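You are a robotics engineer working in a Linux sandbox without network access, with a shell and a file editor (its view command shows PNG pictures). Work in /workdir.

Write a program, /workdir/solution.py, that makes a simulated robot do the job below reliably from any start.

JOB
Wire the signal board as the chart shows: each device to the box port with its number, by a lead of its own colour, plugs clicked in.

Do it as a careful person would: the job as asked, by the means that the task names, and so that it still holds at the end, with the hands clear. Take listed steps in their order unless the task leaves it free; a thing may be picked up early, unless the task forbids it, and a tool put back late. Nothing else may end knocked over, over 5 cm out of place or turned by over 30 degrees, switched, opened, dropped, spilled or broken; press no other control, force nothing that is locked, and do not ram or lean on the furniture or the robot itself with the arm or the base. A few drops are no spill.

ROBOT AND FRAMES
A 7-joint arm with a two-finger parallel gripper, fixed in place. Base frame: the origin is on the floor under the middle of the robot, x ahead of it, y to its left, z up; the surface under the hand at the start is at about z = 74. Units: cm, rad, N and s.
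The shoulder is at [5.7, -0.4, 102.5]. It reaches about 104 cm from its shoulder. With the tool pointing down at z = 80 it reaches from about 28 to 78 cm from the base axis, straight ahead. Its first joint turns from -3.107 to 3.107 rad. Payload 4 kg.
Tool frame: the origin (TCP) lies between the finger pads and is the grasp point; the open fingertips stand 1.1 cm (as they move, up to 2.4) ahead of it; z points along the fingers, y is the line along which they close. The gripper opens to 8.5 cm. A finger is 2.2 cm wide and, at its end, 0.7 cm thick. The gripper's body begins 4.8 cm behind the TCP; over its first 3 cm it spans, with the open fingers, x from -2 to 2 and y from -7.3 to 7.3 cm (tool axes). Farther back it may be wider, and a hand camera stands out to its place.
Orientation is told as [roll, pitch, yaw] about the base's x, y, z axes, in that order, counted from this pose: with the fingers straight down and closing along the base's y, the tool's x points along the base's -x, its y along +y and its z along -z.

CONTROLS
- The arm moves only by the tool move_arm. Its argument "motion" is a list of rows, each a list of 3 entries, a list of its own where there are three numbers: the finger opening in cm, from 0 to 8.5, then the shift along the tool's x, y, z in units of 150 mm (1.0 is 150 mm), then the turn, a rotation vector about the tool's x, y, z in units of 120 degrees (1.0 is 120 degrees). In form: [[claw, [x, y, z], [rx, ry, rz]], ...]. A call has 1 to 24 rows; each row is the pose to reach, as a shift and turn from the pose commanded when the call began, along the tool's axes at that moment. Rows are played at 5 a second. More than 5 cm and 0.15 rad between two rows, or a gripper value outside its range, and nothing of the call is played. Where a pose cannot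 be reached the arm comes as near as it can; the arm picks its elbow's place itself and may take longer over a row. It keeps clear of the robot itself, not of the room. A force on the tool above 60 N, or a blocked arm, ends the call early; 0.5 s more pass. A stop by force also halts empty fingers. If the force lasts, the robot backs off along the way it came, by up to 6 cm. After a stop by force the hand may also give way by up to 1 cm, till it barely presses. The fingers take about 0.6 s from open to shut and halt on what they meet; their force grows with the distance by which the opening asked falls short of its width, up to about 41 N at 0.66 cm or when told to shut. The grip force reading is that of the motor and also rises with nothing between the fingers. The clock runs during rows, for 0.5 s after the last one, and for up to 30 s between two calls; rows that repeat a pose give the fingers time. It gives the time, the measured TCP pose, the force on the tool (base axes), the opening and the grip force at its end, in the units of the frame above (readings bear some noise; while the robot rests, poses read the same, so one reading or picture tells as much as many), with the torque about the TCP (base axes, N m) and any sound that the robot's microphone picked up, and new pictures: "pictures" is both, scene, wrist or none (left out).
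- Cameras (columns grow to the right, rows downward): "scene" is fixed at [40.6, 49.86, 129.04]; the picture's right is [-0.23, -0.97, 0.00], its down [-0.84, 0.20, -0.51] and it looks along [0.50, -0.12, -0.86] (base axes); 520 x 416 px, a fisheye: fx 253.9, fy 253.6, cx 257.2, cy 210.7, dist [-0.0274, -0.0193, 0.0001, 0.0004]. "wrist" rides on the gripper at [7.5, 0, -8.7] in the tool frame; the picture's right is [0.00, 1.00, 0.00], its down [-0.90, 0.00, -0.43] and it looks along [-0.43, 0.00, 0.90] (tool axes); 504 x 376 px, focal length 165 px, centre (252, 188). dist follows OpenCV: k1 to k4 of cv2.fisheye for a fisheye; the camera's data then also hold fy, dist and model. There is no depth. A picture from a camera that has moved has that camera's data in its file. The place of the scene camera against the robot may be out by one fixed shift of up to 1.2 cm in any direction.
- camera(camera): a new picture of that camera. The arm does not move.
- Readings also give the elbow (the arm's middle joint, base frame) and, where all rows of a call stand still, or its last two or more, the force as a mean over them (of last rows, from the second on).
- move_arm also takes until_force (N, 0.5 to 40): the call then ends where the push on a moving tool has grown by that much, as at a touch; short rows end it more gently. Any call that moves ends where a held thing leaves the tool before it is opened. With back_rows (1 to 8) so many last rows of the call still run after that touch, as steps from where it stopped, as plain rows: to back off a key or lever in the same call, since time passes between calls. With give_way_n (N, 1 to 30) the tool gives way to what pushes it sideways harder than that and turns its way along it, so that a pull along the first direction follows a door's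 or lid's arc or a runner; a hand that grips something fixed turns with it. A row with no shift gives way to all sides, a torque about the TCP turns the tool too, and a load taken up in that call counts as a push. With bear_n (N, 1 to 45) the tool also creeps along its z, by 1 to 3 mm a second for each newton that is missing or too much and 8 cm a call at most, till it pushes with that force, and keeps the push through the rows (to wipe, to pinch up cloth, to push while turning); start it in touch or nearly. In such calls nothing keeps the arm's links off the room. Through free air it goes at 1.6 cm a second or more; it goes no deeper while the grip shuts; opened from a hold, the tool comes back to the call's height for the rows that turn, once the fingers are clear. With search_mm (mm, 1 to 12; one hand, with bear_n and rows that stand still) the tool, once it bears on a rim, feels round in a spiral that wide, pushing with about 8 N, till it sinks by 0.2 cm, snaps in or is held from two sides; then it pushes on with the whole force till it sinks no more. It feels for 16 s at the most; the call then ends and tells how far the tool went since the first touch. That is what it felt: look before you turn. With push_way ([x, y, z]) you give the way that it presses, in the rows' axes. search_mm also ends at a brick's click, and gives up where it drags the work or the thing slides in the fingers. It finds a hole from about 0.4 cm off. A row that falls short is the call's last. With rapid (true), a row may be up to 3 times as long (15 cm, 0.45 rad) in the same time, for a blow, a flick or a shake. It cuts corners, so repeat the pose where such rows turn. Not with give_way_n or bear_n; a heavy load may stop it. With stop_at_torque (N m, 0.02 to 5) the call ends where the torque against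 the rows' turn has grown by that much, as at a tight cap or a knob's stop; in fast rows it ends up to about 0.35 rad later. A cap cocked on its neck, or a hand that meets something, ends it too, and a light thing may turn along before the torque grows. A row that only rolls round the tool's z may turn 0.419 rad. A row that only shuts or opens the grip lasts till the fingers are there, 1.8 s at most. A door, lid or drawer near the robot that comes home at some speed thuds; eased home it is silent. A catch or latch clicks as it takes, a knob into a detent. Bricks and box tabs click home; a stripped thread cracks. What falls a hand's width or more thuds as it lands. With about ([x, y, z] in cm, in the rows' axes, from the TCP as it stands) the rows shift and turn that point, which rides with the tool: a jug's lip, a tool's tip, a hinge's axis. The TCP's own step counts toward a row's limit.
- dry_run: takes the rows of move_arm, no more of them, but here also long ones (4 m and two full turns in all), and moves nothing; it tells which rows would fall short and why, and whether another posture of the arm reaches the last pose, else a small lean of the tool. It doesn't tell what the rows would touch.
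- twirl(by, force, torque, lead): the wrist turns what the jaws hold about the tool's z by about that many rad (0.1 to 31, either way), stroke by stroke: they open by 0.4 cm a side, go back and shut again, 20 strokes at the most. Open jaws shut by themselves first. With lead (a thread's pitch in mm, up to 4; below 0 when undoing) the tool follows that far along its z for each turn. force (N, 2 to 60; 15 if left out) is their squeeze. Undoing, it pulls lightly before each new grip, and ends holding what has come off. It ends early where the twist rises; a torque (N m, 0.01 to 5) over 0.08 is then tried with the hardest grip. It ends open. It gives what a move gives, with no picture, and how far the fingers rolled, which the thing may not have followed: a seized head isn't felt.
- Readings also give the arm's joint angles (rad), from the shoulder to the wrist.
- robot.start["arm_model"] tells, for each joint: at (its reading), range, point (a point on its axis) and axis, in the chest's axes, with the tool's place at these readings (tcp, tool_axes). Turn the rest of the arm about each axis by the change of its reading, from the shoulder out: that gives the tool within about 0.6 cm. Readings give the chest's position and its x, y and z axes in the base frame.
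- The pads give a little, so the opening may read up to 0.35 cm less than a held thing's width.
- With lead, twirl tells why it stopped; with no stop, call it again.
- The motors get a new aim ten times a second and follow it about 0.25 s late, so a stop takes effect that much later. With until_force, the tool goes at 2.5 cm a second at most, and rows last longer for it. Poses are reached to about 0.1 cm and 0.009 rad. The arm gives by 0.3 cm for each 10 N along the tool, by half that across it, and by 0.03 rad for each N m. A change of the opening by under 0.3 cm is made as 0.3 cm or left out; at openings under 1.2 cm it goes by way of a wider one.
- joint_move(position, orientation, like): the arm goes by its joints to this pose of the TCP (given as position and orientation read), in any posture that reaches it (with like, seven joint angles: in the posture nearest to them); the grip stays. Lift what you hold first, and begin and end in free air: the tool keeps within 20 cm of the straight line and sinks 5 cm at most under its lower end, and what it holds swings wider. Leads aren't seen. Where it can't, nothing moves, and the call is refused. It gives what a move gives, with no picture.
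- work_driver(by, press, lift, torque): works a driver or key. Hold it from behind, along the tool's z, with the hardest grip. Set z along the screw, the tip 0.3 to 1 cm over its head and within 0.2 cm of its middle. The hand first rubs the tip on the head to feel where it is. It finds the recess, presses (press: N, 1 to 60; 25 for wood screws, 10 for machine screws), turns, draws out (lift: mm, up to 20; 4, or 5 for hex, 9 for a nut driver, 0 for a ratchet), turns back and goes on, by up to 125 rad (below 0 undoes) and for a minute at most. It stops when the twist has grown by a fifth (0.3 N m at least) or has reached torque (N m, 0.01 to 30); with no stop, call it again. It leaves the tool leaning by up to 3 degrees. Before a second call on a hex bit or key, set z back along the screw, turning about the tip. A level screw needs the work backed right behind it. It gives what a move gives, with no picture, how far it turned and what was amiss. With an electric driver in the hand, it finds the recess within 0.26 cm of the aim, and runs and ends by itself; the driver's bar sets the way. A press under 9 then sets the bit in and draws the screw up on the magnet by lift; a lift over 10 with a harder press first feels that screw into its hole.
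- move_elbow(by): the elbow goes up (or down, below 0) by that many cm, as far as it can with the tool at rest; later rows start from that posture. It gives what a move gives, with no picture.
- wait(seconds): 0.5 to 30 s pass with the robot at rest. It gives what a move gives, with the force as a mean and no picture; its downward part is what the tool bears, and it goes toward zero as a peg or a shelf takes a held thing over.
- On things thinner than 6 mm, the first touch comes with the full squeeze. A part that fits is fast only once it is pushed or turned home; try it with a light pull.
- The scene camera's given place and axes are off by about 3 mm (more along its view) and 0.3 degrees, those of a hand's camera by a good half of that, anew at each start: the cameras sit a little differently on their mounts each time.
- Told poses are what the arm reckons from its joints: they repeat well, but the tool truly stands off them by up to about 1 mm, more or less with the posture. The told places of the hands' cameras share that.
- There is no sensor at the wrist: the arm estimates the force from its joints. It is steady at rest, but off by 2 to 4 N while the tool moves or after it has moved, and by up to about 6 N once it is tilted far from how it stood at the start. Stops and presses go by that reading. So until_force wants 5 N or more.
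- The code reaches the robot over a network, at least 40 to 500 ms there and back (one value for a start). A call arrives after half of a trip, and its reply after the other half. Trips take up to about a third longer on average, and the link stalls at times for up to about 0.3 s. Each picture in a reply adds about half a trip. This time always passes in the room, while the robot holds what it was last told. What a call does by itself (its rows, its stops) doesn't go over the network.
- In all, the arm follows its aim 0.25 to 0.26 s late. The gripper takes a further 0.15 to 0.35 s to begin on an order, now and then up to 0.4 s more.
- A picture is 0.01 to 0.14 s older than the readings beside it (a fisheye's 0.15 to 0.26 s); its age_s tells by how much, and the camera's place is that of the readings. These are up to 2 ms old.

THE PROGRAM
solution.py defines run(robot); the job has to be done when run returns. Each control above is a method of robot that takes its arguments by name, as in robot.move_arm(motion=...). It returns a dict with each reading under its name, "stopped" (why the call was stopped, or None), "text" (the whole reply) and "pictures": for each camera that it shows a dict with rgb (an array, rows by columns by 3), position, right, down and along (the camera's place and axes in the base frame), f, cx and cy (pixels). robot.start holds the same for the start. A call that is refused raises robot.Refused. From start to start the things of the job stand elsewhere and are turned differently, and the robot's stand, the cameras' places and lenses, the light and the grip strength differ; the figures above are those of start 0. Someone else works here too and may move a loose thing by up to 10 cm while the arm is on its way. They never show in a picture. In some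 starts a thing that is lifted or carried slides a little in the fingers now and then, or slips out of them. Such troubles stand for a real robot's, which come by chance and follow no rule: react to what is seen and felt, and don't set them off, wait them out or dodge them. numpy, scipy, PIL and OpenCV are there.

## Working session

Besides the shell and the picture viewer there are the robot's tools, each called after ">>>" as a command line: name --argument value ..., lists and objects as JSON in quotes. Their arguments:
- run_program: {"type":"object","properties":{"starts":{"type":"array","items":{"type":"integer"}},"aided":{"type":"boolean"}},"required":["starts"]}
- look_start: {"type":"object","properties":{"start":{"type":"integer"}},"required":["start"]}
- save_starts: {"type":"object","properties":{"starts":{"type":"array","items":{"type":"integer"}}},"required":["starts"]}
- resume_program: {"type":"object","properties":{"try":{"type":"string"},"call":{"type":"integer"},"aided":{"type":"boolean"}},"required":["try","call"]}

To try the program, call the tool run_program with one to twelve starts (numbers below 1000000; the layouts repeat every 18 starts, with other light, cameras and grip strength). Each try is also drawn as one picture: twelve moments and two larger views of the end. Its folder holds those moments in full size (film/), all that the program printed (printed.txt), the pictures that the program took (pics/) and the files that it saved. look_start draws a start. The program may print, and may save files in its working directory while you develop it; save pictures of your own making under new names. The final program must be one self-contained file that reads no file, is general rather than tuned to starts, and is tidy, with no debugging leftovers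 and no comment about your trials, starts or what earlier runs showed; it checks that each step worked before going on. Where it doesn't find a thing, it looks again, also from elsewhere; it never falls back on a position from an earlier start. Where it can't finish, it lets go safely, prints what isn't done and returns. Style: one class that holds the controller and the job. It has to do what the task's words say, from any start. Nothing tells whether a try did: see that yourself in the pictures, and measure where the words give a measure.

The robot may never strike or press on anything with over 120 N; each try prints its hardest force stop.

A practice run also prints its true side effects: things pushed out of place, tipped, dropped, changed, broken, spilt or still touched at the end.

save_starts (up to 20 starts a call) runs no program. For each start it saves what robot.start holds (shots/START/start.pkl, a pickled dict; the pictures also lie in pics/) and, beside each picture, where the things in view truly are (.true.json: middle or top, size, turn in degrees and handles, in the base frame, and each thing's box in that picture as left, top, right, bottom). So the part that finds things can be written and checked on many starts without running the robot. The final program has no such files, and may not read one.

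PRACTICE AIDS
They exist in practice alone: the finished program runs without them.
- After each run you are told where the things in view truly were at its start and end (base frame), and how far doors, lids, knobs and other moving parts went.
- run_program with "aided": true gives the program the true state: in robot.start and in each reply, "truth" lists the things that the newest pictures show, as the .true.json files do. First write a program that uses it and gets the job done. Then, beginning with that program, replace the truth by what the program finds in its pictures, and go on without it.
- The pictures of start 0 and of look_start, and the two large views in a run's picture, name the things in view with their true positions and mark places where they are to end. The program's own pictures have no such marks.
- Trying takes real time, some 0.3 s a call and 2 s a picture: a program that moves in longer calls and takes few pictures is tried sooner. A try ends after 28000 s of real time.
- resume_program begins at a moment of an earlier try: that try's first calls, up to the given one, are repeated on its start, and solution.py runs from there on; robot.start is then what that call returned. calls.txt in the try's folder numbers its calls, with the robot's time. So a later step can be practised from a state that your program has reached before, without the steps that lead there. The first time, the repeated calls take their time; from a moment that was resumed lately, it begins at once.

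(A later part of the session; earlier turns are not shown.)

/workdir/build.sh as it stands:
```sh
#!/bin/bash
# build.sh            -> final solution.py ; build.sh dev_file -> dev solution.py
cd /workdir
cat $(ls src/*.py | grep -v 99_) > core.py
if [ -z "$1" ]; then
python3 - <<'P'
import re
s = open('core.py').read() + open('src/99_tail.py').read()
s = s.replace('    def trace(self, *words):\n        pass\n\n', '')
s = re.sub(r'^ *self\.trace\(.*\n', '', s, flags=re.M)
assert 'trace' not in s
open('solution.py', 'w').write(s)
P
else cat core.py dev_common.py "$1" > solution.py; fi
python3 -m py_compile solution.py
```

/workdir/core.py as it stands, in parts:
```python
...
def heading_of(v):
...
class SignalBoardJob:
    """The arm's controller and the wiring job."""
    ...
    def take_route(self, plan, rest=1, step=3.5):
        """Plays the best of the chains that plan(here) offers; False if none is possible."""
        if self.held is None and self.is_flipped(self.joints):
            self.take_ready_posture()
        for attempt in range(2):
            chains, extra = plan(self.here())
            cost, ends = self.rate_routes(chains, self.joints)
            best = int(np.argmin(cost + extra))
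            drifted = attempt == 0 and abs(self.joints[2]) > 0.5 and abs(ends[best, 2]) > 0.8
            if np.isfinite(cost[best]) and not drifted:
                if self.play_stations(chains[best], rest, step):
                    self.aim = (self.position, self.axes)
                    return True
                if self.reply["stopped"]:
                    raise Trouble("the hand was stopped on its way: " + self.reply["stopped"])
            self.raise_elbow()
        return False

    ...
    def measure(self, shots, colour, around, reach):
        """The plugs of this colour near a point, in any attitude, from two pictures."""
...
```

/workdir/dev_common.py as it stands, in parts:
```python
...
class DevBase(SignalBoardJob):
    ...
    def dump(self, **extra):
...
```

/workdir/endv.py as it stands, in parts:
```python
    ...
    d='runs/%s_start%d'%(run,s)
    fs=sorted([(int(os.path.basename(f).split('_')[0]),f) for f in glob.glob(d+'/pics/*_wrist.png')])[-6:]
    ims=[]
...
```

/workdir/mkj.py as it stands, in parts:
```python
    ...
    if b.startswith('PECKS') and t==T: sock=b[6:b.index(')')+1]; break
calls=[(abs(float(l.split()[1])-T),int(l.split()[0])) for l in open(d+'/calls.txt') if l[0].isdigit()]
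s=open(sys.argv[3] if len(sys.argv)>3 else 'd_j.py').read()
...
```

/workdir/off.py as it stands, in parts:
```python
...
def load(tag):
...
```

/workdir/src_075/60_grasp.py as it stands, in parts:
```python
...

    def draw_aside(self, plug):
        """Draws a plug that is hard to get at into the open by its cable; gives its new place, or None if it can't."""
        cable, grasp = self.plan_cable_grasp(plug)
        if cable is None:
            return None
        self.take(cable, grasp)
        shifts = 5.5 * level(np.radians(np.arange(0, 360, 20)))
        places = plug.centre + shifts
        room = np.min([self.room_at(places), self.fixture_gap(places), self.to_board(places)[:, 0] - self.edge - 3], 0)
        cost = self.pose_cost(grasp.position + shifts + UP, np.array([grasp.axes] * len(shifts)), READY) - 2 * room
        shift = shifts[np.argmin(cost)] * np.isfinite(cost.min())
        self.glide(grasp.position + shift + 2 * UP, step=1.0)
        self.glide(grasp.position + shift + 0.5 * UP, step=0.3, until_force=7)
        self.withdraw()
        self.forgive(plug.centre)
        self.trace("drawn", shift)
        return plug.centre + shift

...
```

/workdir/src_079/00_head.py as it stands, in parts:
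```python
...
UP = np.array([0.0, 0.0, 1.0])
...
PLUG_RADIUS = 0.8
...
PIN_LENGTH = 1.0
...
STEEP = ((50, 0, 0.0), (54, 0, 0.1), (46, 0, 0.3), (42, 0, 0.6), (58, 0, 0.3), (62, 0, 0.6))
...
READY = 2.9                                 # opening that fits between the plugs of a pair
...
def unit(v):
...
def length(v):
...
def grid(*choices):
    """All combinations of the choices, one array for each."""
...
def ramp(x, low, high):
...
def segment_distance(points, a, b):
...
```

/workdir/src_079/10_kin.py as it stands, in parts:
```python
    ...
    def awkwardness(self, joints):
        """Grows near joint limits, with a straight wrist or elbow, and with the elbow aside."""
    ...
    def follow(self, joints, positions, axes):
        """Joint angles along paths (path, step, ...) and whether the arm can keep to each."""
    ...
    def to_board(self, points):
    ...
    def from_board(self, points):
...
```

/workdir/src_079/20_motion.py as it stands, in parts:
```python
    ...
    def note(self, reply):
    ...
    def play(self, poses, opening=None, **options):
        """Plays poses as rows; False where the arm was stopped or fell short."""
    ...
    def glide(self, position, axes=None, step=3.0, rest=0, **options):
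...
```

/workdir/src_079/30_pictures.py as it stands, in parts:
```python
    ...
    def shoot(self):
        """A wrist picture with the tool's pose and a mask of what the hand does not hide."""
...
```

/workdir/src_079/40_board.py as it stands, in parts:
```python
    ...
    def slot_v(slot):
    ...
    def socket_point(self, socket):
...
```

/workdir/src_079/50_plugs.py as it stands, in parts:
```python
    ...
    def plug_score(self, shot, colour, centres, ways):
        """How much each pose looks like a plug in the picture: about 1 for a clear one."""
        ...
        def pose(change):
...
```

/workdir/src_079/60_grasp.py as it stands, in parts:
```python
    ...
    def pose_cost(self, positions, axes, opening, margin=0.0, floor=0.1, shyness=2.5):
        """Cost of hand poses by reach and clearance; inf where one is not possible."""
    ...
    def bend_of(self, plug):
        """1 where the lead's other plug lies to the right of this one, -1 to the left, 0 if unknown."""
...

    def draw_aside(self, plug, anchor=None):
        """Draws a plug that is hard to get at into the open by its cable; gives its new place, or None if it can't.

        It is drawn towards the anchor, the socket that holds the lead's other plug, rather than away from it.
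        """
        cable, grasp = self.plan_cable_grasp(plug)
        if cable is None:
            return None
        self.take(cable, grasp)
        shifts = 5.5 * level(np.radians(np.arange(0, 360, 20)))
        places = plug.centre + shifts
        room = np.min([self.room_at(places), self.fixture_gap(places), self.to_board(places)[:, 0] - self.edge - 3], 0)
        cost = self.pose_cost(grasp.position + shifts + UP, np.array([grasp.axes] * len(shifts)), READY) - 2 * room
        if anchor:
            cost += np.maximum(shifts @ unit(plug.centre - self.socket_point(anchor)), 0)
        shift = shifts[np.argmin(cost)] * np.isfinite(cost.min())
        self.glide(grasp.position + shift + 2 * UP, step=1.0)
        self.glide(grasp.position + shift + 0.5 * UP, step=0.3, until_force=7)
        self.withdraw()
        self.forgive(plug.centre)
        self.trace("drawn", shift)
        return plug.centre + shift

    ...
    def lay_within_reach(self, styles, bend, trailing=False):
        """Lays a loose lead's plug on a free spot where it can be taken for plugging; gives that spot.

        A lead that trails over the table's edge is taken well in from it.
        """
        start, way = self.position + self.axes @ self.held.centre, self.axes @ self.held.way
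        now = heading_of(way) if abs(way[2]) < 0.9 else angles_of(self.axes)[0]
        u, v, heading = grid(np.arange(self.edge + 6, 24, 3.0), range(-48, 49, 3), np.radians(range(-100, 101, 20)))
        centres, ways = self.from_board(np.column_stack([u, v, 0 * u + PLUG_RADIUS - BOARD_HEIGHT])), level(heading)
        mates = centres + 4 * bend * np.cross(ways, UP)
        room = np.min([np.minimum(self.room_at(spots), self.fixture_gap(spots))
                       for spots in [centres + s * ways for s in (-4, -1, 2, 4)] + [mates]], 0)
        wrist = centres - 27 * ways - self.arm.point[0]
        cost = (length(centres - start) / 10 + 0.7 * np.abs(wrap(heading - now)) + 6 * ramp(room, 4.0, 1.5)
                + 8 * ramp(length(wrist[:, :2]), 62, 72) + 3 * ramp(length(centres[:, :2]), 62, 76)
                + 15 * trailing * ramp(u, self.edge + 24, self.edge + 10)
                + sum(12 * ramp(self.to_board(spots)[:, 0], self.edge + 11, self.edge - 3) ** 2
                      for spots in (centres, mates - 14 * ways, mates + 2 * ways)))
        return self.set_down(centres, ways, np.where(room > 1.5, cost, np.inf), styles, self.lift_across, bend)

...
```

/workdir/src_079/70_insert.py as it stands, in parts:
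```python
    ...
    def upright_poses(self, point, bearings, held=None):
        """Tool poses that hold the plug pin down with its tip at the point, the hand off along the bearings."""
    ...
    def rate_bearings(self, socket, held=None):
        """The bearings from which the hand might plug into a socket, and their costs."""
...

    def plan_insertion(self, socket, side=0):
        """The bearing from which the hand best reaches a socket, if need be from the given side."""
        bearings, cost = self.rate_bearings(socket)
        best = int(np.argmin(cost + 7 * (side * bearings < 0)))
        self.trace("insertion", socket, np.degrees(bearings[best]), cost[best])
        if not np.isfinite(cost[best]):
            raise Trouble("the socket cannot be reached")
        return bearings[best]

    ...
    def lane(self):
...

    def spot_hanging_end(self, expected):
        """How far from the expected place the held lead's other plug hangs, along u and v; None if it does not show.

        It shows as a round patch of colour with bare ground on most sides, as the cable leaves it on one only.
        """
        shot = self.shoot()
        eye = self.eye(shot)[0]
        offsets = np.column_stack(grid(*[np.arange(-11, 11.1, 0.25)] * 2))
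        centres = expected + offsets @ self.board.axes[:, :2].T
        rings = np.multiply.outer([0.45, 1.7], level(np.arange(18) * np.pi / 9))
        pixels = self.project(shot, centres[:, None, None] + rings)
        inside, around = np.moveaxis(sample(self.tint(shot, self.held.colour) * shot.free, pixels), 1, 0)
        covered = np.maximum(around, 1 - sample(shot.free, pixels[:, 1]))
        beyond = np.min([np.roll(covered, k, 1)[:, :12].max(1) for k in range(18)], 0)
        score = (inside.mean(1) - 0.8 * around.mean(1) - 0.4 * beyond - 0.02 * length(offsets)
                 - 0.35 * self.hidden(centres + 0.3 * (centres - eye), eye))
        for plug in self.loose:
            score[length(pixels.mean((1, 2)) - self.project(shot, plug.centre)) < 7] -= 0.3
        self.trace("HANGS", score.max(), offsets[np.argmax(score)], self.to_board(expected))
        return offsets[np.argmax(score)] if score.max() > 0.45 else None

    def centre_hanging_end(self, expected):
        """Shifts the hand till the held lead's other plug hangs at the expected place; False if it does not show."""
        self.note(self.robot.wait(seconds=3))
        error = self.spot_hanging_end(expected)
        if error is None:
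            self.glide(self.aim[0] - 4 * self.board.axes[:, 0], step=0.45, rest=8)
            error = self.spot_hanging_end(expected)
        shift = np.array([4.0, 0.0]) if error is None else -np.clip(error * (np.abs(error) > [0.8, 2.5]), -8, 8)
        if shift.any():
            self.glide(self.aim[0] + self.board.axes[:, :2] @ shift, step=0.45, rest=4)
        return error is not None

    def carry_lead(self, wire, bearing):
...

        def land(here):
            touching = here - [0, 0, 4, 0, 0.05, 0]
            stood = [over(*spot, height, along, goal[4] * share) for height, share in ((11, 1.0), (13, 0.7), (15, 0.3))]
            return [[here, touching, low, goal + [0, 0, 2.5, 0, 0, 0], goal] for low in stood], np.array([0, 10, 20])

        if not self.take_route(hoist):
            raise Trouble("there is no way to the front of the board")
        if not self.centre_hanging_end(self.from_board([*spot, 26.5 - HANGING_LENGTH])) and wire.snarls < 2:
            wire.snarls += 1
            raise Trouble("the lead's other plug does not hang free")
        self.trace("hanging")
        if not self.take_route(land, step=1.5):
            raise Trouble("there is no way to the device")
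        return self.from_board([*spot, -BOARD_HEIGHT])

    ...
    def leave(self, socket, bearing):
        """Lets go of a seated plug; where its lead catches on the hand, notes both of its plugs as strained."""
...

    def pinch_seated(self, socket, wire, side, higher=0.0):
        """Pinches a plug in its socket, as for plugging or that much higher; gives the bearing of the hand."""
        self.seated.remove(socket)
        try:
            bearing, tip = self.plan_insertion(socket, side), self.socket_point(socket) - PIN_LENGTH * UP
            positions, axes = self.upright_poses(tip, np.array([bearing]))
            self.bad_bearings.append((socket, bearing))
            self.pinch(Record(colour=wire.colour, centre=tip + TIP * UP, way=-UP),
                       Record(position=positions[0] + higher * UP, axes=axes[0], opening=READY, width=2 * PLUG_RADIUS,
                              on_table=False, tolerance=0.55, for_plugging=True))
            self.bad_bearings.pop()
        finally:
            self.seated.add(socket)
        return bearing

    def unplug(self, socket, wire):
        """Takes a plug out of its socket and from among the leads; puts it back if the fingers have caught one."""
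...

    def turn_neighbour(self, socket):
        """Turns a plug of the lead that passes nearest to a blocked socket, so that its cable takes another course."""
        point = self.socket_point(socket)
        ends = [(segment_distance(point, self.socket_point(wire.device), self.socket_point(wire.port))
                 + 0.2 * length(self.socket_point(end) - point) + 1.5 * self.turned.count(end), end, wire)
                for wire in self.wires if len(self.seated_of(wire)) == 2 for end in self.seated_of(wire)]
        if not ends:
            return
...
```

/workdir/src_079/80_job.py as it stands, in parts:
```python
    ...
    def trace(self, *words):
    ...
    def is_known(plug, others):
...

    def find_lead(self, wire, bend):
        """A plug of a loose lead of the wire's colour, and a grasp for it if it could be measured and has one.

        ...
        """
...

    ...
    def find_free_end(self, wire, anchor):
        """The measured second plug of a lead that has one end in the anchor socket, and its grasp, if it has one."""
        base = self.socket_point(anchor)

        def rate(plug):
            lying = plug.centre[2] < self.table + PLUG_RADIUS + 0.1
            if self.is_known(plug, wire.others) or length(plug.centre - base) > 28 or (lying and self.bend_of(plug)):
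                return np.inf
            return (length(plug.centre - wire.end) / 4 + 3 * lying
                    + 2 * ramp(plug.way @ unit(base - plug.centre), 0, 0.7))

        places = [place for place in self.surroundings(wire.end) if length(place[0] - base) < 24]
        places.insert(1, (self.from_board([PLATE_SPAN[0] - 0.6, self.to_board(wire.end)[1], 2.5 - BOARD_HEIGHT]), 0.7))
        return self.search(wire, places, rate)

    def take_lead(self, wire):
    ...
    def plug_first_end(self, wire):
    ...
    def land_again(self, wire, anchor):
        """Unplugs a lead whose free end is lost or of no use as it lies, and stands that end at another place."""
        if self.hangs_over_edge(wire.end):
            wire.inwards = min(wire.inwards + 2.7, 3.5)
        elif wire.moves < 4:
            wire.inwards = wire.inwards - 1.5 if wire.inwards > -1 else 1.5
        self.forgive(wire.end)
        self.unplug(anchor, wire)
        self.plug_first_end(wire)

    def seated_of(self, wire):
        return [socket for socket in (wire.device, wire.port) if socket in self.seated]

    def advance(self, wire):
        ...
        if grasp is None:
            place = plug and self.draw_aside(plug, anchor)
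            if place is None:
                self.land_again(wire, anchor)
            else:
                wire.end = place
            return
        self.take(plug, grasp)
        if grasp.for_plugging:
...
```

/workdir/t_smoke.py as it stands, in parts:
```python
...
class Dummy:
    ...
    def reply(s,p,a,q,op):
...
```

View /workdir/v/s7.png

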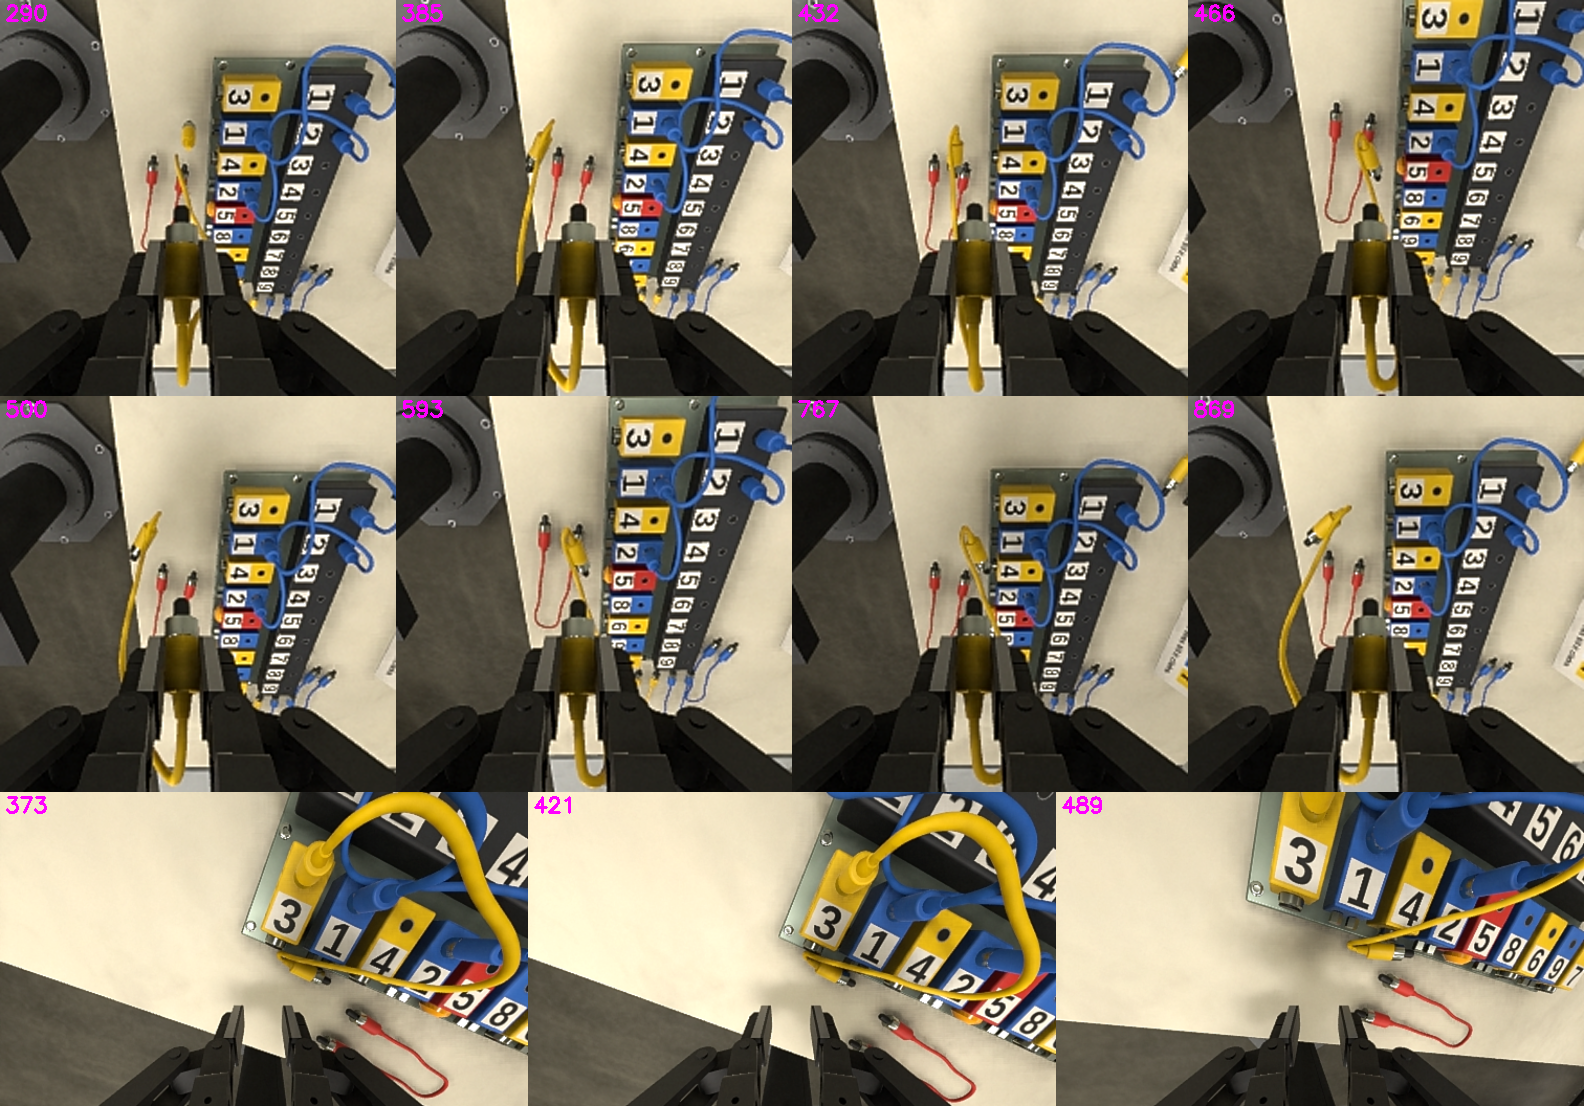

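```bash
cd /workdir; cat mkr.py; echo ------; cat d_r.py; echo ------; cat off.py | head -60; echo -----; sed -n 1,140p dev_common.py
```

```text
# mkr.py run wire [limit]: dev build that resumes from a checkpoint
import sys,subprocess,pickle,glob
d=glob.glob('/workdir/runs/'+sys.argv[1])[0]; ck='%s/ck_w%s.pkl'%(d,sys.argv[2])
s=open('d_a.py').read()
s=s.replace('j = Dev(robot)','Dev.survey = lambda s: None; j = Dev(robot, "%s")'%ck)
if len(sys.argv)>3: s=s.replace('LIMIT = 3600','LIMIT = %s'%sys.argv[3])
open('d_r.py','w').write(s); subprocess.run(['./build.sh','d_r.py'])
import core
print('call',pickle.load(open(ck,'rb'))['n'])
------
class Dev(DevBase):
    LIMIT = 3300
    def trace(self, *a):
        if a[0] == "FREE END" and self.robot.last.get("truth") is not None:
            a = a + ("|", self.lead_text(self.socket_point(self.wire.device) + 2.1 * UP, self.wire.device), "bend", self.wire.bend)
        super().trace(*a)
    def check_sockets(self, known):
        super().check_sockets(known); self.trace("looked")
    def work(self):
        self.log("survey", self.board.origin, len(self.loose)); super().work()
    def attempt(self, step, *a):
        import io, contextlib
        with contextlib.redirect_stdout(io.StringIO()): return super().attempt(step, *a)
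    def advance(self, wire):
        self.wire = wire
        if wire.steps == 1:
            wire.steps = 0; self.checkpoint("w%d" % [w is wire for w in self.wires].index(True)); wire.steps = 1
        if wire.steps > 20 or self.reply["time"] > self.LIMIT: raise SystemExit
        super().advance(wire)
def run(robot):
    j = Dev(robot, "/workdir/runs/076_start106/ck_w0.pkl")
    if "position" not in robot.start:
        j.note(robot.wait(seconds=0.5))
    j.aim = (j.position, j.axes); j.opening = READY
    t = j.reply["time"]; j.loose = []; j.clutter[:] = False
    for w in j.wires: j.seated |= {w.device, w.port}; w.steps = 2
    w = j.wire = j.wires[8]; w.landings = 2; w.bend = 0
    j.log("resume", t, w.device, w.port)
    Dev.survey = lambda s: None
    try:
        if t < 1680:
            j.seated.remove(w.port); w.end = j.from_board([-8, 0, -3]); w.others = []
        elif t < 1700:
            j.seated -= {w.port, w.device}; j.opening = 0.0
            j.held = Record(colour="blue", centre=USUAL_HOLD.centre, way=USUAL_HOLD.way, width=1.6)
            b = heading_of(-j.axes[:, 2]); j.log("bearing", b)
            w.end = j.from_board([-8, 0, -3]); j.popped = False; w.moves = 4
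            j.seated.add(w.device); real = j.pinch_seated
            def fake(*a):
                j.pinch_seated = real; j.aim = (j.aim[0] - 3 * UP, j.aim[1]); g = j.glide
                def once(p, **k):
                    j.glide = g; j.aim = (j.position, j.axes)
                j.glide = once
                return b
            j.pinch_seated = fake
            j.popped = True
            if not j.attempt(j.land_again, w, w.device): j.attempt(j.recover, w)
        else:
            x = j.wires[7]
            j.seated -= {w.device, x.device, x.port}; w.end = j.socket_point(w.device); x.end = None
            j.scan(j.from_board([-10, 25, -4]))
        j.run(); j.log("END", len(j.seated))
    except SystemExit: j.log("STOPPED")
    except Exception:
        j.log(traceback.format_exc()[-900:])
    j.dump()
------
# offline helpers
import pickle,glob,sys,numpy as np,cv2,time
from core import *
np.set_printoptions(precision=2,suppress=True,linewidth=200)
class FakeRobot:
    class Refused(Exception): pass
def load(tag):
    d=sorted(glob.glob('runs/*'+tag))[-1]
    st=int(d.split('start')[-1])
    D=pickle.load(open(d+'/dump.pkl','rb'))
    r=FakeRobot(); r.start=pickle.load(open('shots/%d/start.pkl'%(st%18),'rb'))
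    j=SignalBoardJob(r); j.mount=D['mount']; j.board=D['board']; j.chart=D['chart']
    for k in ('table','white','edge'):
        if k in D: setattr(j,k,D[k])
    shots=[]
    for s in D['shots']:
        s.rgb=s.rgb.astype(np.float32); s.tints={}
        if not hasattr(s,'free'):
            rows,columns=np.indices(s.rgb.shape[:2])
            s.free=(rows<s.centre[1]+4.5+0.6*np.maximum(np.abs(columns-s.centre[0])-50,0)).astype(np.float32)
        shots.append(s)
    return j,shots,D
def save(name,ims,cols=1,scale=1):
    ims=[np.clip(i,0,255).astype(np.uint8) for i in ims]
    ims=[np.dstack([i]*3) if i.ndim==2 else i for i in ims]
    H=max(i.shape[0] for i in ims);W=max(i.shape[1] for i in ims)
    ims=[cv2.copyMakeBorder(i,0,H-i.shape[0]+2,0,W-i.shape[1]+2,cv2.BORDER_CONSTANT) for i in ims]
    while len(ims)%cols: ims.append(ims[0]*0)
    im=np.vstack([np.hstack(ims[i:i+cols]) for i in range(0,len(ims),cols)])
    if scale!=1: im=cv2.resize(im,None,fx=scale,fy=scale,interpolation=cv2.INTER_CUBIC if scale>1 else cv2.INTER_AREA)
    cv2.imwrite('v/'+name+'.png',im[...,::-1])
def draw_plug(j,s,im,p,col=(255,0,255),k=1):
    f=axes_from(p.way,np.cross(p.way,p.centre-j.eye(s)[0])); c=np.array([level(a) for a in np.arange(16)*np.pi/8])@f.T
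    for part in (BARREL,PIN):
        r=(j.project(s,np.concatenate([p.centre+a*p.way+b*c for a,b in part]))+.5)*k-.5
        cv2.polylines(im,[(cv2.convexHull(r.astype(np.float32))*16).astype(np.int32)],True,col,1,cv2.LINE_AA,4)
def bright(s): return np.clip(s.rgb*210/np.percentile(s.rgb,90),0,255).astype(np.uint8).copy()
def from_ck(tag,w):
    d=sorted(glob.glob('runs/*'+tag))[-1]
    j=SignalBoardJob.__new__(SignalBoardJob); j.__dict__.update(pickle.load(open(d+'/ck_w%d.pkl'%w,'rb'))); j.trace=lambda *a:print(*a); return j
def put(j,q):
    j.joints=np.array(q,float); t,a,_,_=j.forward(j.joints[None]); j.position,j.axes=t[0],a[0]; j.aim=(t[0],a[0])
def why(j,chain,count=28):
    st=j.spread(chain,count)[0]; ax=attitude(st[:,3:]); q=j.joints[None].copy(); out=[]
    for k in range(count):
        a,m=j.approach_joints(q,st[k:k+1,:3],ax[k:k+1],3)
        P,R=j.hand_at(st[k,:3],ax[k],READY); gap=(np.minimum(j.fixture_gap(P),P[:,2]-j.table-0.5)-R).min()
        print(k,st[k,:3],np.degrees(st[k,3:]),a[0],"miss %.3f jump %.2f gap %.1f arm %.1f"%(m[0],np.abs(a-q).max(),gap,j.arm_gap(a)[0])); q=a
-----


import pickle, time, sys, traceback
np.set_printoptions(precision=2, suppress=True, linewidth=220)
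LOG = open("log.txt", "w")
class Counter:
    def __init__(self, robot, n=0):
        self.__dict__.update(r=robot, n=n, start=robot.start, Refused=robot.Refused, last=None)
    def __getattr__(self, name):
        f = getattr(self.r, name)
        def call(**k):
            self.n += 1
            self.last = f(**k)
            return self.last
        return call
class DevBase(SignalBoardJob):
    def __init__(self, robot, state=None):
        self.t0 = time.time(); self.shots = []
        if state:
            d = pickle.load(open(state, "rb")); n = d.pop("n")
            self.__dict__.update(d); self.robot = Counter(robot, n)
            if "position" in robot.start: self.note(robot.start)
            self.__dict__.setdefault("pressed", []); self.__dict__.setdefault("exits", {}); self.__dict__.setdefault("turned", []); self.__dict__.setdefault("blocked", None)
            for w in self.wires: w.__dict__.setdefault("landings", 0); w.__dict__.setdefault("snarls", 0)
        else:
            super().__init__(Counter(robot))
    def checkpoint(self, name):
        d = {k: v for k, v in self.__dict__.items() if k not in ("robot", "shots", "t0", "reply")}
        d["n"] = self.robot.n
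        d["reply"] = {k: v for k, v in self.reply.items() if k != "pictures"}
        pickle.dump(d, open("ck_%s.pkl" % name, "wb")); self.log("CHECKPOINT", name, "call", self.robot.n)
    def log(self, *a):
        print("[%5.0f %4.0f]" % (self.reply["time"], time.time() - self.t0), *a, file=LOG, flush=True)
    def note(self, reply):
        super().note(reply)
        h = reply.get("heard")
        if h and h != "snap": self.log("HEARD", h, "call", getattr(self.robot, "n", 0))
    def shoot(self):
        s = super().shoot()
        self.shots.append(Record(rgb=s.rgb.astype(np.uint8), f=s.f, tcp=s.tcp, tool=s.tool, centre=s.centre, time=self.reply["time"], joints=self.joints, truth=self.robot.last.get("truth")))
        s.id = len(self.shots) - 1
        return s
    def play(self, poses, opening=None, **o):
        ok = super().play(poses, opening, **o)
        if not ok and not ("until_force" in o and self.reply["stopped"]):
            self.log("play failed:", self.position, self.joints, [l[:160] for l in self.reply["text"].split("\n") if l.startswith(("stopped", "out of"))])
        return ok
    def swing(self, p, a, j):
        t = self.reply["time"]; q = self.joints
        ok = super().swing(p, a, j); self.log("swing", ok, "%.1fs" % (self.reply["time"] - t)); return ok
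    def raise_elbow(self):
        t = self.reply["time"]; q = self.joints; p = self.position
        super().raise_elbow(); self.log("elbow", q, "->", self.joints, self.position - p, "%.1fs" % (self.reply["time"] - t))
    def dump(self, **extra):
        pickle.dump(dict(shots=self.shots, board=self.board, mount=self.mount, chart=self.chart, table=self.table, white=self.white, edge=self.edge, **extra), open("dump.pkl", "wb"))
    bits = []
    def trace(self, *a):
        if a[0] in ("peck", "push"): return self.bits.append(a[1])
        if a[0] == "measured":
            for p in a[1]: self.log("measured", self.to_board(p.centre) + [0, 0, 4], np.degrees([heading_of(p.way), np.arcsin(p.way[2])]), round(float(p.score), 2), "#%d" % (len(self.shots) - 1))
            return
        if any(isinstance(x, str) and x == "@" for x in a):
            bits = " ".join(map(str, self.bits)) if a[0] == "PUSH" else list(self.bits); self.bits.clear()
            a = [bits if isinstance(x, str) and x == "@" else x for x in a]
        self.log(*[np.round(x, 2) if isinstance(x, (float, np.floating)) else x for x in a], "#%d" % (len(self.shots) - 1))
    def scene(self):
        return self.robot.camera(camera="scene")
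    def things(self, colour, near=None, reach=34, fresh=True):
        r = self.scene() if fresh else self.robot.last
        out = []
        for t in r.get("truth") or []:
            if colour in t["name"] and ("plug" in t["name"] or "lead" in t["name"]):
                c = np.array(t["centre"])
                if near is None or length(c - near) < reach:
                    b = self.to_board(c) + [0, 0, 4]
                    if "plug" in t["name"]: out.append("P(%.1f %.1f %.1f t%d)" % (*b, t.get("tilt", 0)))
                    else: out.append("L(%.0f %.0f %.0f)" % tuple(b))
        return " ".join(out)
    def lead_state(self, A, reply=None):
        r = reply or self.robot.last
        T = r.get("truth") or []
        for t in T:
            if "lead" in t["name"]:
                c = np.array(t["corners"])
                for cc in (c, c[::-1]):
                    if length(cc[0] - A) < 3.6:
                        ps = [p for p in T if "plug" in p["name"] and length(np.array(p["centre"]) - cc[-1]) < 3.2]
                        ps.sort(key=lambda p: abs(length(np.array(p["centre"]) - cc[-1]) - 2.67))
                        B = np.array(ps[0]["centre"]) if ps else None
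                        return cc, B
        return None, None
    def lead_text(self, A, sock):
        cc, B = self.lead_state(A)
        if cc is None: return "unseen"
        s = self.socket_local(sock) - [0, 0, 4]
        f = lambda p: "(%.0f %.0f %.0f)" % tuple(self.to_board(p) - s)
        if B is None: return "tail%s" % f(cc[-1]) + " via " + f(cc[1]) + f(cc[2])
        w = unit(B - cc[-1])
        return "B(%5.1f %5.1f %4.1f h%4d p%3d)" % (*(self.to_board(B - 0.425 * w) - s), np.degrees(heading_of(w)), np.degrees(np.arcsin(w[2]))) + " via " + f(cc[1]) + f(cc[2])
```

```bash
cd /workdir; sed -n '1,200p' src/30_pictures.py; grep -n "def tangle" -A42 src/*.py
```

```text
    # -------------------------------------------------------------- pictures

    def read_camera_mount(self, picture):
        axes = np.column_stack([picture["right"], picture["down"], picture["along"]])
        self.mount = Record(position=self.axes.T @ (picture["position"] - self.position),
                            axes=Rotation.from_matrix(self.axes.T @ axes).as_matrix())

    def shoot(self):
        """A wrist picture with the tool's pose and a mask of what the hand does not hide."""
        reply = self.robot.camera(camera="wrist")
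        if "position" in reply:
            self.note(reply)
        picture = reply["pictures"]["wrist"]
        rgb = np.asarray(picture["rgb"], np.float32)
        rows, columns = np.indices(rgb.shape[:2])
        free = rows < picture["cy"] + 4 + 0.6 * np.maximum(np.abs(columns - picture["cx"]) - 50, 0)
        return Record(rgb=rgb, free=free.astype(np.float32), f=picture["f"], tcp=self.position, tool=self.axes,
                      tints={}, centre=np.array([picture["cx"], picture["cy"]]) - 0.5)

    def eye(self, shot, mount=None):
        mount = mount or self.mount
        return shot.tcp + shot.tool @ mount.position, shot.tool @ mount.axes

    def project(self, shot, points, mount=None):
        position, axes = self.eye(shot, mount)
        local = (points - position) @ axes
        return shot.centre + shot.f * local[..., :2] / np.maximum(local[..., 2:], 1e-3)

    def look(self, target, distance, heading, lean=0.0, strict=1.0):
        """Takes a picture of a point from about this distance and attitude; None if it can't."""
        shots = self.look_from([target], distance, heading, lean, strict)
        return shots and shots[0]

    def look_from(self, targets, distance, heading, lean, strict):
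        """Takes a picture of each point, all in one attitude; None if it can't."""
        wishes = np.column_stack(grid([0, -0.5, 0.5, -1.0, 1.0, -1.6, 1.6], [0, 0.25, 0.5, 0.75, -0.25],
                                      [0, -0.25, 0.25, -0.5, 0.5], [0, 4, 9]))
        axes = attitude(np.array([heading, lean, 0]) + wishes[:, :3])
        offsets = -(distance + wishes[:, 3:]) * axes[:, :, 2] - axes @ self.mount.position
        cost = strict * np.abs(wishes) @ [1.2, 3.0, 3.0, 0.25]
        order = np.argsort(cost)
        for batch in (order[:60], order):
            total = cost[batch] + np.max([self.pose_cost(target + offsets[batch], axes[batch], READY, margin=2.0)
                                          for target in targets], 0)
            if total.min() < cost[batch].max() + 1:
                break
        for k in batch[np.argsort(total)[:min(3, np.isfinite(total).sum())]]:
            shots = []
            for target in targets:
                if self.travel(target + offsets[k], axes[k], rest=2):
                    shots.append(self.shoot())
            if len(shots) == len(targets):
                return shots
        return None

src/10_kin.py:155:    def tangle(self, points, radii):
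src/10_kin.py-156-        """How deep balls reach into the space that the plugged leads take up."""
src/10_kin.py-157-        if not self.seated:
src/10_kin.py-158-            return np.zeros(points.shape[:-1])
src/10_kin.py-159-        corner = np.array([-12.0, -38.0, -5.0])
src/10_kin.py-160-        if self.thicket.sockets != self.seated:
src/10_kin.py-161-            cells = corner + np.moveaxis(np.indices((39, 77, 31)), 0, -1)
src/10_kin.py-162-            depth = np.full(cells.shape[:-1], -9.0)
src/10_kin.py-163-            for centre, reach in self.arches():
src/10_kin.py-164-                depth = np.maximum(depth, reach - length(cells - centre))
src/10_kin.py-165-            self.thicket = Record(sockets=set(self.seated), depth=depth)
src/10_kin.py-166-        cells = np.moveaxis(self.to_board(points) - corner, -1, 0)
src/10_kin.py-167-        return np.maximum(radii + map_coordinates(self.thicket.depth, cells, order=1, cval=-9.0), 0)
src/10_kin.py-168-
src/10_kin.py-169-    def arches(self):
src/10_kin.py-170-        """Balls, in the board's frame, along the plugged leads, upright or fallen towards the finished side."""
src/10_kin.py-171-        for wire in self.wires:
src/10_kin.py-172-            ends = [self.socket_local(socket) for socket in (wire.device, wire.port) if socket in self.seated]
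src/10_kin.py-173-            for end in ends:
src/10_kin.py-174-                yield end + 5.5 * UP, 1.5
src/10_kin.py-175-            if len(ends) == 2:
src/10_kin.py-176-                span = ends[1] - ends[0]
src/10_kin.py-177-                aside = unit(self.sweep * unit(np.cross(UP, span)) + [0.35, 0, 0])
src/10_kin.py-178-                for lean, angle in zip(*grid([0.1, 0.8, 1.5], np.linspace(0.15, np.pi - 0.15, 11))):
src/10_kin.py-179-                    rise = np.sin(angle)
src/10_kin.py-180-                    foot = ends[0] + span * (1 - np.cos(angle)) / 2 + (3.5 + 2.5 * np.sqrt(rise)) * UP
src/10_kin.py-181-                    yield foot + 9.5 * rise ** 2 * (np.cos(lean) * UP + np.sin(lean) * aside), 0.6 + 1.8 * rise ** 2
src/10_kin.py-182-
```

```bash
cd /workdir; python3 - <<'P'
def sub(p, old, new):
    s=open(p).read(); assert s.count(old)==1, (p, old, s.count(old)); open(p,'w').write(s.replace(old,new))
g='src/60_grasp.py'; i='src/70_insert.py'; j='src/80_job.py'
sub(g,'''    def draw_aside(self, plug, anchor=None):
        """Draws a plug that is hard to get at into the open by its cable; gives its new place, or None if it can't.

        It is drawn towards the anchor, the socket that holds the lead's other plug, rather than away from it.
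        """
''','''    def draw_aside(self, plug):
        """Draws a plug that is hard to get at into the open by its cable; gives its new place, or None if it can't."""
''')
sub(g,'''        if anchor:
            cost += np.maximum(shifts @ unit(plug.centre - self.socket_point(anchor)), 0)
''','')
sub(g,'''        A lead that trails over the table's edge is taken well in from it.
''','''        It is kept from other leads of its colour, and taken well in from the table's edge if it trails over that.
''')
sub(g,'''                + 15 * trailing * ramp(u, self.edge + 24, self.edge + 10)
''','''                + 15 * trailing * ramp(u, self.edge + 24, self.edge + 10)
                + sum(4 * ramp(length(centres - p.centre), 15, 7) for p in self.loose if p.colour == self.held.colour)
''')
sub(i,'''    def plan_insertion(self, socket, side=0):
        """The bearing from which the hand best reaches a socket, if need be from the given side."""
        bearings, cost = self.rate_bearings(socket)
        best = int(np.argmin(cost + 7 * (side * bearings < 0)))
''','''    def plan_insertion(self, socket, side=0, way=0):
        """The bearing from which the hand best reaches a socket, from the given side and with room to turn that way."""
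        bearings, cost = self.rate_bearings(socket)
        cost += 7 * (side * bearings < 0)
        best = int(np.argmin(cost + sum(np.minimum(np.roll(cost, -k * way), 15) for k in range(1, 14)) / 6 * abs(way)))
''')
sub(i,'''    def spot_hanging_end(self, expected):''','''    def spot_hanging_end(self, shot, expected):''')
sub(i,'''        shot = self.shoot()
        eye = self.eye(shot)[0]
        offsets = np.column_stack''','''        eye = self.eye(shot)[0]
        offsets = np.column_stack''')
sub(i,'''    def centre_hanging_end(self, expected):
        """Shifts the hand till the held lead's other plug hangs at the expected place; False if it does not show."""
        self.note(self.robot.wait(seconds=3))
        error = self.spot_hanging_end(expected)
        if error is None:
            self.glide(self.aim[0] - 4 * self.board.axes[:, 0], step=0.45, rest=8)
            error = self.spot_hanging_end(expected)
''','''    def centre_hanging_end(self, wire, expected):
        """Shifts the hand till the held lead's other plug hangs at the expected place; False if it does not show."""
        self.note(self.robot.wait(seconds=3))
        wire.before = self.shoot()
        error = self.spot_hanging_end(wire.before, expected)
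        if error is None:
            self.glide(self.aim[0] - 4 * self.board.axes[:, 0], step=0.45, rest=8)
            error = self.spot_hanging_end(self.shoot(), expected)
''')
sub(i,'self.centre_hanging_end(self.from_board(','self.centre_hanging_end(wire, self.from_board(')
sub(i,'''    def pinch_seated(self, socket, wire, side, higher=0.0):
        """Pinches a plug in its socket, as for plugging or that much higher; gives the bearing of the hand."""
        self.seated.remove(socket)
        try:
            bearing, tip = self.plan_insertion(socket, side), self.socket_point(socket) - PIN_LENGTH * UP
''','''    def pinch_seated(self, socket, wire, side, way=0, higher=0.0):
        """Pinches a plug in its socket, as for plugging or that much higher; gives the bearing of the hand."""
        self.seated.remove(socket)
        try:
            bearing, tip = self.plan_insertion(socket, side, way), self.socket_point(socket) - PIN_LENGTH * UP
''')
s=open(i).read(); k=s.index('    def turn_neighbour')
s=s[:k]+'''    def turn_plug(self, socket, wire, side, way, most):
        """Turns a plug in its socket by so many degrees at most: to the left (1), the right (-1) or either way (0)."""
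        bearing = self.pinch_seated(socket, wire, side, way, higher=0.6)
        self.seated.remove(socket)
        arcs = []
        for sign in [way] if way else [1, -1]:
            bearings = bearing + sign * np.radians(np.arange(0, most + 1, 5))
            positions, axes = self.upright_poses(self.socket_point(socket) - PIN_LENGTH * UP, bearings)
            possible = np.isfinite(sum(self.pose_cost(positions - back * axes[:, :, 2], axes, READY)
                                       for back in (0, 6)))
            possible &= self.awkwardness(self.follow(self.joints, positions[None], axes[None])[0][0]) < 3
            arcs.append(list(zip(bearings, positions, axes))[:max(1, np.cumprod(possible).sum())])
        self.seated.add(socket)
        bearings, positions, axes = zip(*max(arcs, key=len))
        self.trace("TURN", socket, np.degrees([bearings[0], bearings[-1]]))
        self.play(list(zip(positions, axes)), until_force=15)
        self.leave(socket, bearings[-1])

    def turn_neighbour(self, socket):
        """Turns a plug of the lead that passes nearest to a blocked socket, so that its cable takes another course."""
        point = self.socket_point(socket)
        ends = [(segment_distance(point, self.socket_point(wire.device), self.socket_point(wire.port))
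                 + 0.2 * length(self.socket_point(end) - point) + 1.5 * self.turned.count(end), end, wire)
                for wire in self.wires if len(self.seated_of(wire)) == 2 for end in self.seated_of(wire)]
        if ends:
            _, end, wire = min(ends, key=lambda entry: entry[0])
            self.turned.append(end)
            self.turn_plug(end, wire, 0, 0, 100)

    def swing_free_end(self, wire, anchor):
        """Turns a lead's first plug, so that the lead's bend swings its free end towards the middle of the lane."""
        u, v, _ = self.to_board(wire.end)
        side = 1 if v > self.slot_v(anchor[1]) else -1
        self.turn_plug(anchor, wire, -side, side if u > self.lane() else -side, 65)
'''
open(i,'w').write(s)
sub(j,'''        """The measured second plug of a lead that has one end in the anchor socket, and its grasp, if it has one."""
        base = self.socket_point(anchor)

        def rate(plug):
            lying = plug.centre[2] < self.table + PLUG_RADIUS + 0.1
            if self.is_known(plug, wire.others) or length(plug.centre - base) > 28 or (lying and self.bend_of(plug)):
                return np.inf
''','''        """The measured second plug of a lead that has one end in the anchor socket, and its grasp, if it has one.

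        A plug that shows in the picture from before the lead was brought there belongs to another lead.
        """
        base = self.socket_point(anchor)
        alone = all(self.seated_of(other) for other in self.wires if other.colour == wire.colour)

        def rate(plug):
            lying = plug.centre[2] < self.table + PLUG_RADIUS + 0.1
            if self.is_known(plug, wire.others) or length(plug.centre - base) > 28 or (lying and self.bend_of(plug)):
                return np.inf
            if not alone and self.showed_in(wire.before, plug):
                return np.inf
''')
sub(j,'''    def find_lead(self, wire, bend):''','''    def showed_in(self, shot, plug):
        """Whether an earlier picture shows a plug in about this pose."""
        shifts = np.column_stack(grid(*[np.arange(-0.9, 0.91, 0.3)] * 2, [0]))
        return self.plug_score(shot, plug.colour, *np.broadcast_arrays(plug.centre + shifts, plug.way)).max() > 0.6

    def find_lead(self, wire, bend):''')
sub(j,'''        """Unplugs a lead whose free end is lost or of no use as it lies, and stands that end at another place."""
''','''        """Unplugs a lead whose free end is lost or of no use as it lies, and stands that end at another place.

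        Every other time it lays the lead on the table instead, where it takes a new roll and can be taken afresh.
        """
''')
sub(j,'''        self.unplug(anchor, wire)
        self.plug_first_end(wire)
''','''        self.unplug(anchor, wire)
        if wire.landings % 2:
            self.plug_first_end(wire)
        else:
            wire.end, wire.moves = self.lay_within_reach(STEEP, wire.bend), 1
''')
sub(j,'''            place = plug and self.draw_aside(plug, anchor)
            if place is None:
                self.land_again(wire, anchor)
            else:
                wire.end = place
            return
''','''            if plug and wire.moves < 4:
                self.swing_free_end(wire, anchor)
            else:
                self.land_again(wire, anchor)
            return
''')
P
grep -n "snarls=" -B4 -A3 src/*.py; grep -n "def feel_height" -A22 src/40_board.py
```

```text
src/40_board.py-166-        if likeness[np.arange(SLOTS), numbers].min() < 0.75 or tints.max(1).min() < 1:
src/40_board.py-167-            return None
src/40_board.py-168-        return [Record(device=("device", slot), port=("port", int(number)), colour=COLOURS[np.argmax(tints[slot])],
src/40_board.py-169-                       end=None, bend=0, inwards=0.0, others=[], places=[], styles=STEEP,
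src/40_board.py:170:                       moves=0, landings=0, snarls=0, steps=0)
src/40_board.py-171-                for slot, number in enumerate(numbers)]
src/40_board.py-172-
79:    def feel_height(self):
80-        """The height of the box's top, by a light touch of the shut fingers; None if there is none."""
81-        spot = self.from_board([PORT_U - 1.2, self.slot_v(3.5), 0]) + FINGER_END * UP
82-        axes = attitude([heading_of(spot), 0.0, 0.0])
83-        self.opening = 1.3
84-        felt = None
85-        if self.travel(spot + 2.0 * UP, axes, rest=2):
86-            self.glide(spot + 0.8 * UP, rest=1)
87-            if not self.glide(spot - 1.2 * UP, step=0.15, until_force=6):
88-                felt = self.position[2] - FINGER_END
89-            self.glide(spot + 5 * UP, opening=READY)
90-        return felt
91-
92-    def calibrate(self, shots, height):
93-        """Fits the board's pose and the camera's mount to the marks in these pictures and the felt height."""
94-        mount, board, change = self.mount, self.board, np.zeros(10)
95-
96-        def misfit(change, views):
97-            self.mount = Record(position=mount.position + mount.axes @ change[:3], axes=mount.axes @ turn(change[3:6]))
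98-            self.board = Record(origin=board.origin + change[6:9], axes=turn(change[9] * UP) @ board.axes)
99-            errors = [(self.project(shot, self.from_board(points)) - pixels).ravel() for shot, points, pixels in views]
100-            errors.append(np.full(9, 0.0 if height is None else (self.board.origin[2] - height) / 0.06))
101-            return np.concatenate([np.concatenate(errors) / 0.8, change[:3] / [0.15, 0.15, 0.35], change[3:6] / 0.002])
```

>>> save_starts --starts '[114,116]'

```text
shots/114: start.pkl, pics/000_scene.true.json, pics/000_wrist.true.json
shots/116: start.pkl, pics/000_scene.true.json, pics/000_wrist.true.json
```

```bash
cd /workdir; sed -i 's/end=None, bend=0, inwards=0.0, others=\[\], places=\[\], styles=STEEP,/end=None, before=None, bend=0, inwards=0.0, others=[], places=[], styles=STEEP,/' src/40_board.py; ./build.sh; awk 'length>120' solution.py
cat > rp.py <<'P'
# offline survey from the saved pictures of an unaided try
import pickle,glob,os,json,numpy as np,cv2
from core import *
np.set_printoptions(precision=2,suppress=True,linewidth=200)
class FakeRobot:
    class Refused(Exception): pass
def numbers(d): return sorted(int(os.path.basename(f).split('_')[0]) for f in glob.glob(d+'/pics/*_wrist.png'))
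def call_of(d,n):
    cams=[int(l.split()[0]) for l in open(d+'/calls.txt') if l.split()[-1]=='camera']
    return cams[numbers(d)[1:].index(n)]
def shot_of(j,d,n):
    c=json.load(open('%s/pics/%03d_wrist.json'%(d,n))); rgb=cv2.imread('%s/pics/%03d_wrist.png'%(d,n))[...,::-1].astype(np.float32)
    A=np.column_stack([c['right'],c['down'],c['along']]); tool=Rotation.from_matrix(A@j.told.axes.T).as_matrix(); tcp=np.array(c['position'])-tool@j.told.position
    rows,columns=np.indices(rgb.shape[:2]); free=rows<c['cy']+4+0.6*np.maximum(np.abs(columns-c['cx'])-50,0)
    return Record(rgb=rgb,free=free.astype(np.float32),f=c['f'],tcp=tcp,tool=tool,tints={},centre=np.array([c['cx'],c['cy']])-0.5)
def survey(d,height=78.0):
    r=FakeRobot(); r.start=pickle.load(open('shots/%s/start.pkl'%d.split('start')[-1],'rb'))
    j=SignalBoardJob(r); j.told=j.mount; ns=iter(numbers(d)[1:])
    j.look=lambda *a,**k: shot_of(j,d,next(ns)); j.take_ready_posture=lambda:None; j.grip=lambda o:None; j.feel_height=lambda:height
    j.survey()
    for k in ('look','take_ready_posture','grip','feel_height'): del j.__dict__[k]
    return j
P
cat > t_rp.py <<'P'
from rp import *
d='runs/079_start114'; j=survey(d); print(j.board.origin,j.table,j.edge,[(w.device[1],w.port[1]) for w in j.wires])
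S=lambda n: shot_of(j,d,n)
def show(pair,before,colour,pt):
    shots=[S(n) for n in pair]
    e=(j.eye(shots[0])[0]+j.eye(shots[1])[0])/2; z=shots[0].tool[:,2]; pt=e+z*(e[2]-j.table-1)/-z[2]
    for p in j.measure(shots,colour,pt,10):
        shifts=np.column_stack(grid(*[np.arange(-0.9,0.91,0.3)]*2,[0]))
        sc=j.plug_score(S(before),p.colour,*np.broadcast_arrays(p.centre+shifts,p.way)).max()
        print(pair,colour,j.to_board(p.centre)+[0,0,4],np.degrees(heading_of(p.way)).round(),round(p.score,2),'before %.2f'%sc)
show((553,555),536,'yellow',None)
ns=numbers(d)
for b,c in ((54,'blue'),(122,'blue'),(207,'yellow'),(270,'yellow'),(331,'red'),(610,'blue'),(668,'blue')):
    k=ns.index(b); show(ns[k+1:k+3],b,c,None)
d='runs/079_start116'; j=survey(d); print(j.board.origin,j.table,j.edge); ns=numbers(d)
for b,c in ((54,'blue'),(96,'blue'),(179,'blue'),(290,'yellow'),(385,'yellow'),(432,'yellow'),(466,'yellow'),(500,'yellow'),(593,'yellow'),(1578,'yellow')):
    k=ns.index(b); show(ns[k+1:k+3],b,c,None)
print([(n,call_of(d,n)) for n in (311,351,367,369,373)])
dd={k:v for k,v in j.__dict__.items() if k not in ('robot','reply')}; dd['n']=call_of(d,369); dd['reply']={k:v for k,v in j.reply.items() if k!='pictures'}
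for w in j.wires: w.before=shot_of(j,d,290)
pickle.dump(dd,open('runs/ck116.pkl','wb'))
P
time python3 t_rp.py
```

```text
[61.15 16.96 78.  ] 73.99763180334618 -17.9 [(1, 0), (3, 1), (0, 2), (2, 3), (4, 4), (6, 5), (8, 6), (5, 7), (7, 8)]
(553, 555) yellow [-11.52 -34.83   0.8 ] -99.0 0.98 before 0.71
[74, 76] blue [-9.    5.82  1.7 ] 162.0 0.98 before 0.00
[141, 143] blue [-7.92  5.12  1.74] 140.0 0.98 before 0.00
[226, 228] yellow [-8.11  8.65  1.94] 163.0 0.97 before 0.00
[288, 290] yellow [-8.18  5.13  1.78] 155.0 0.99 before 0.08
[349, 351] red [-9.31 -7.41  1.69] 172.0 0.99 before 0.00
[626, 628] blue [ -8.2  -12.83   1.95] 169.0 1.0 before 0.05
[56.31  1.97 77.99] 73.9949216829641 -17.9
[75, 78] blue [-6.71 12.77  1.53] 107.0 0.92 before 0.00
[117, 119] blue [-10.18   2.4    1.69] 170.0 0.95 before 0.00
[195, 198] blue [-10.14   5.44   1.63] 133.0 0.9 before 0.51
[308, 311] yellow [-8.35 11.92  1.55] 164.0 0.99 before 0.22
[414, 416] yellow [-6.41 14.09  0.8 ] -94.0 0.91 before -0.01
[448, 450] yellow [-6.37 13.33  0.8 ] -95.0 0.84 before -0.01
[483, 485] yellow [-6.22  7.7   1.09] -78.0 0.82 before -0.05
[542, 544] yellow [-6.54 15.    0.8 ] -98.0 0.94 before -0.00
[608, 610] yellow [-6.81  8.59  0.86] -72.0 0.94 before -0.03
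[1593, 1595] yellow [ -9.27 -26.78   0.98] 175.0 0.94 before 0.00
[(311, 266), (351, 304), (367, 319), (369, 321), (373, 325)]
real	0m29.721s
user	0m31.192s
sys	0m0.537s
```

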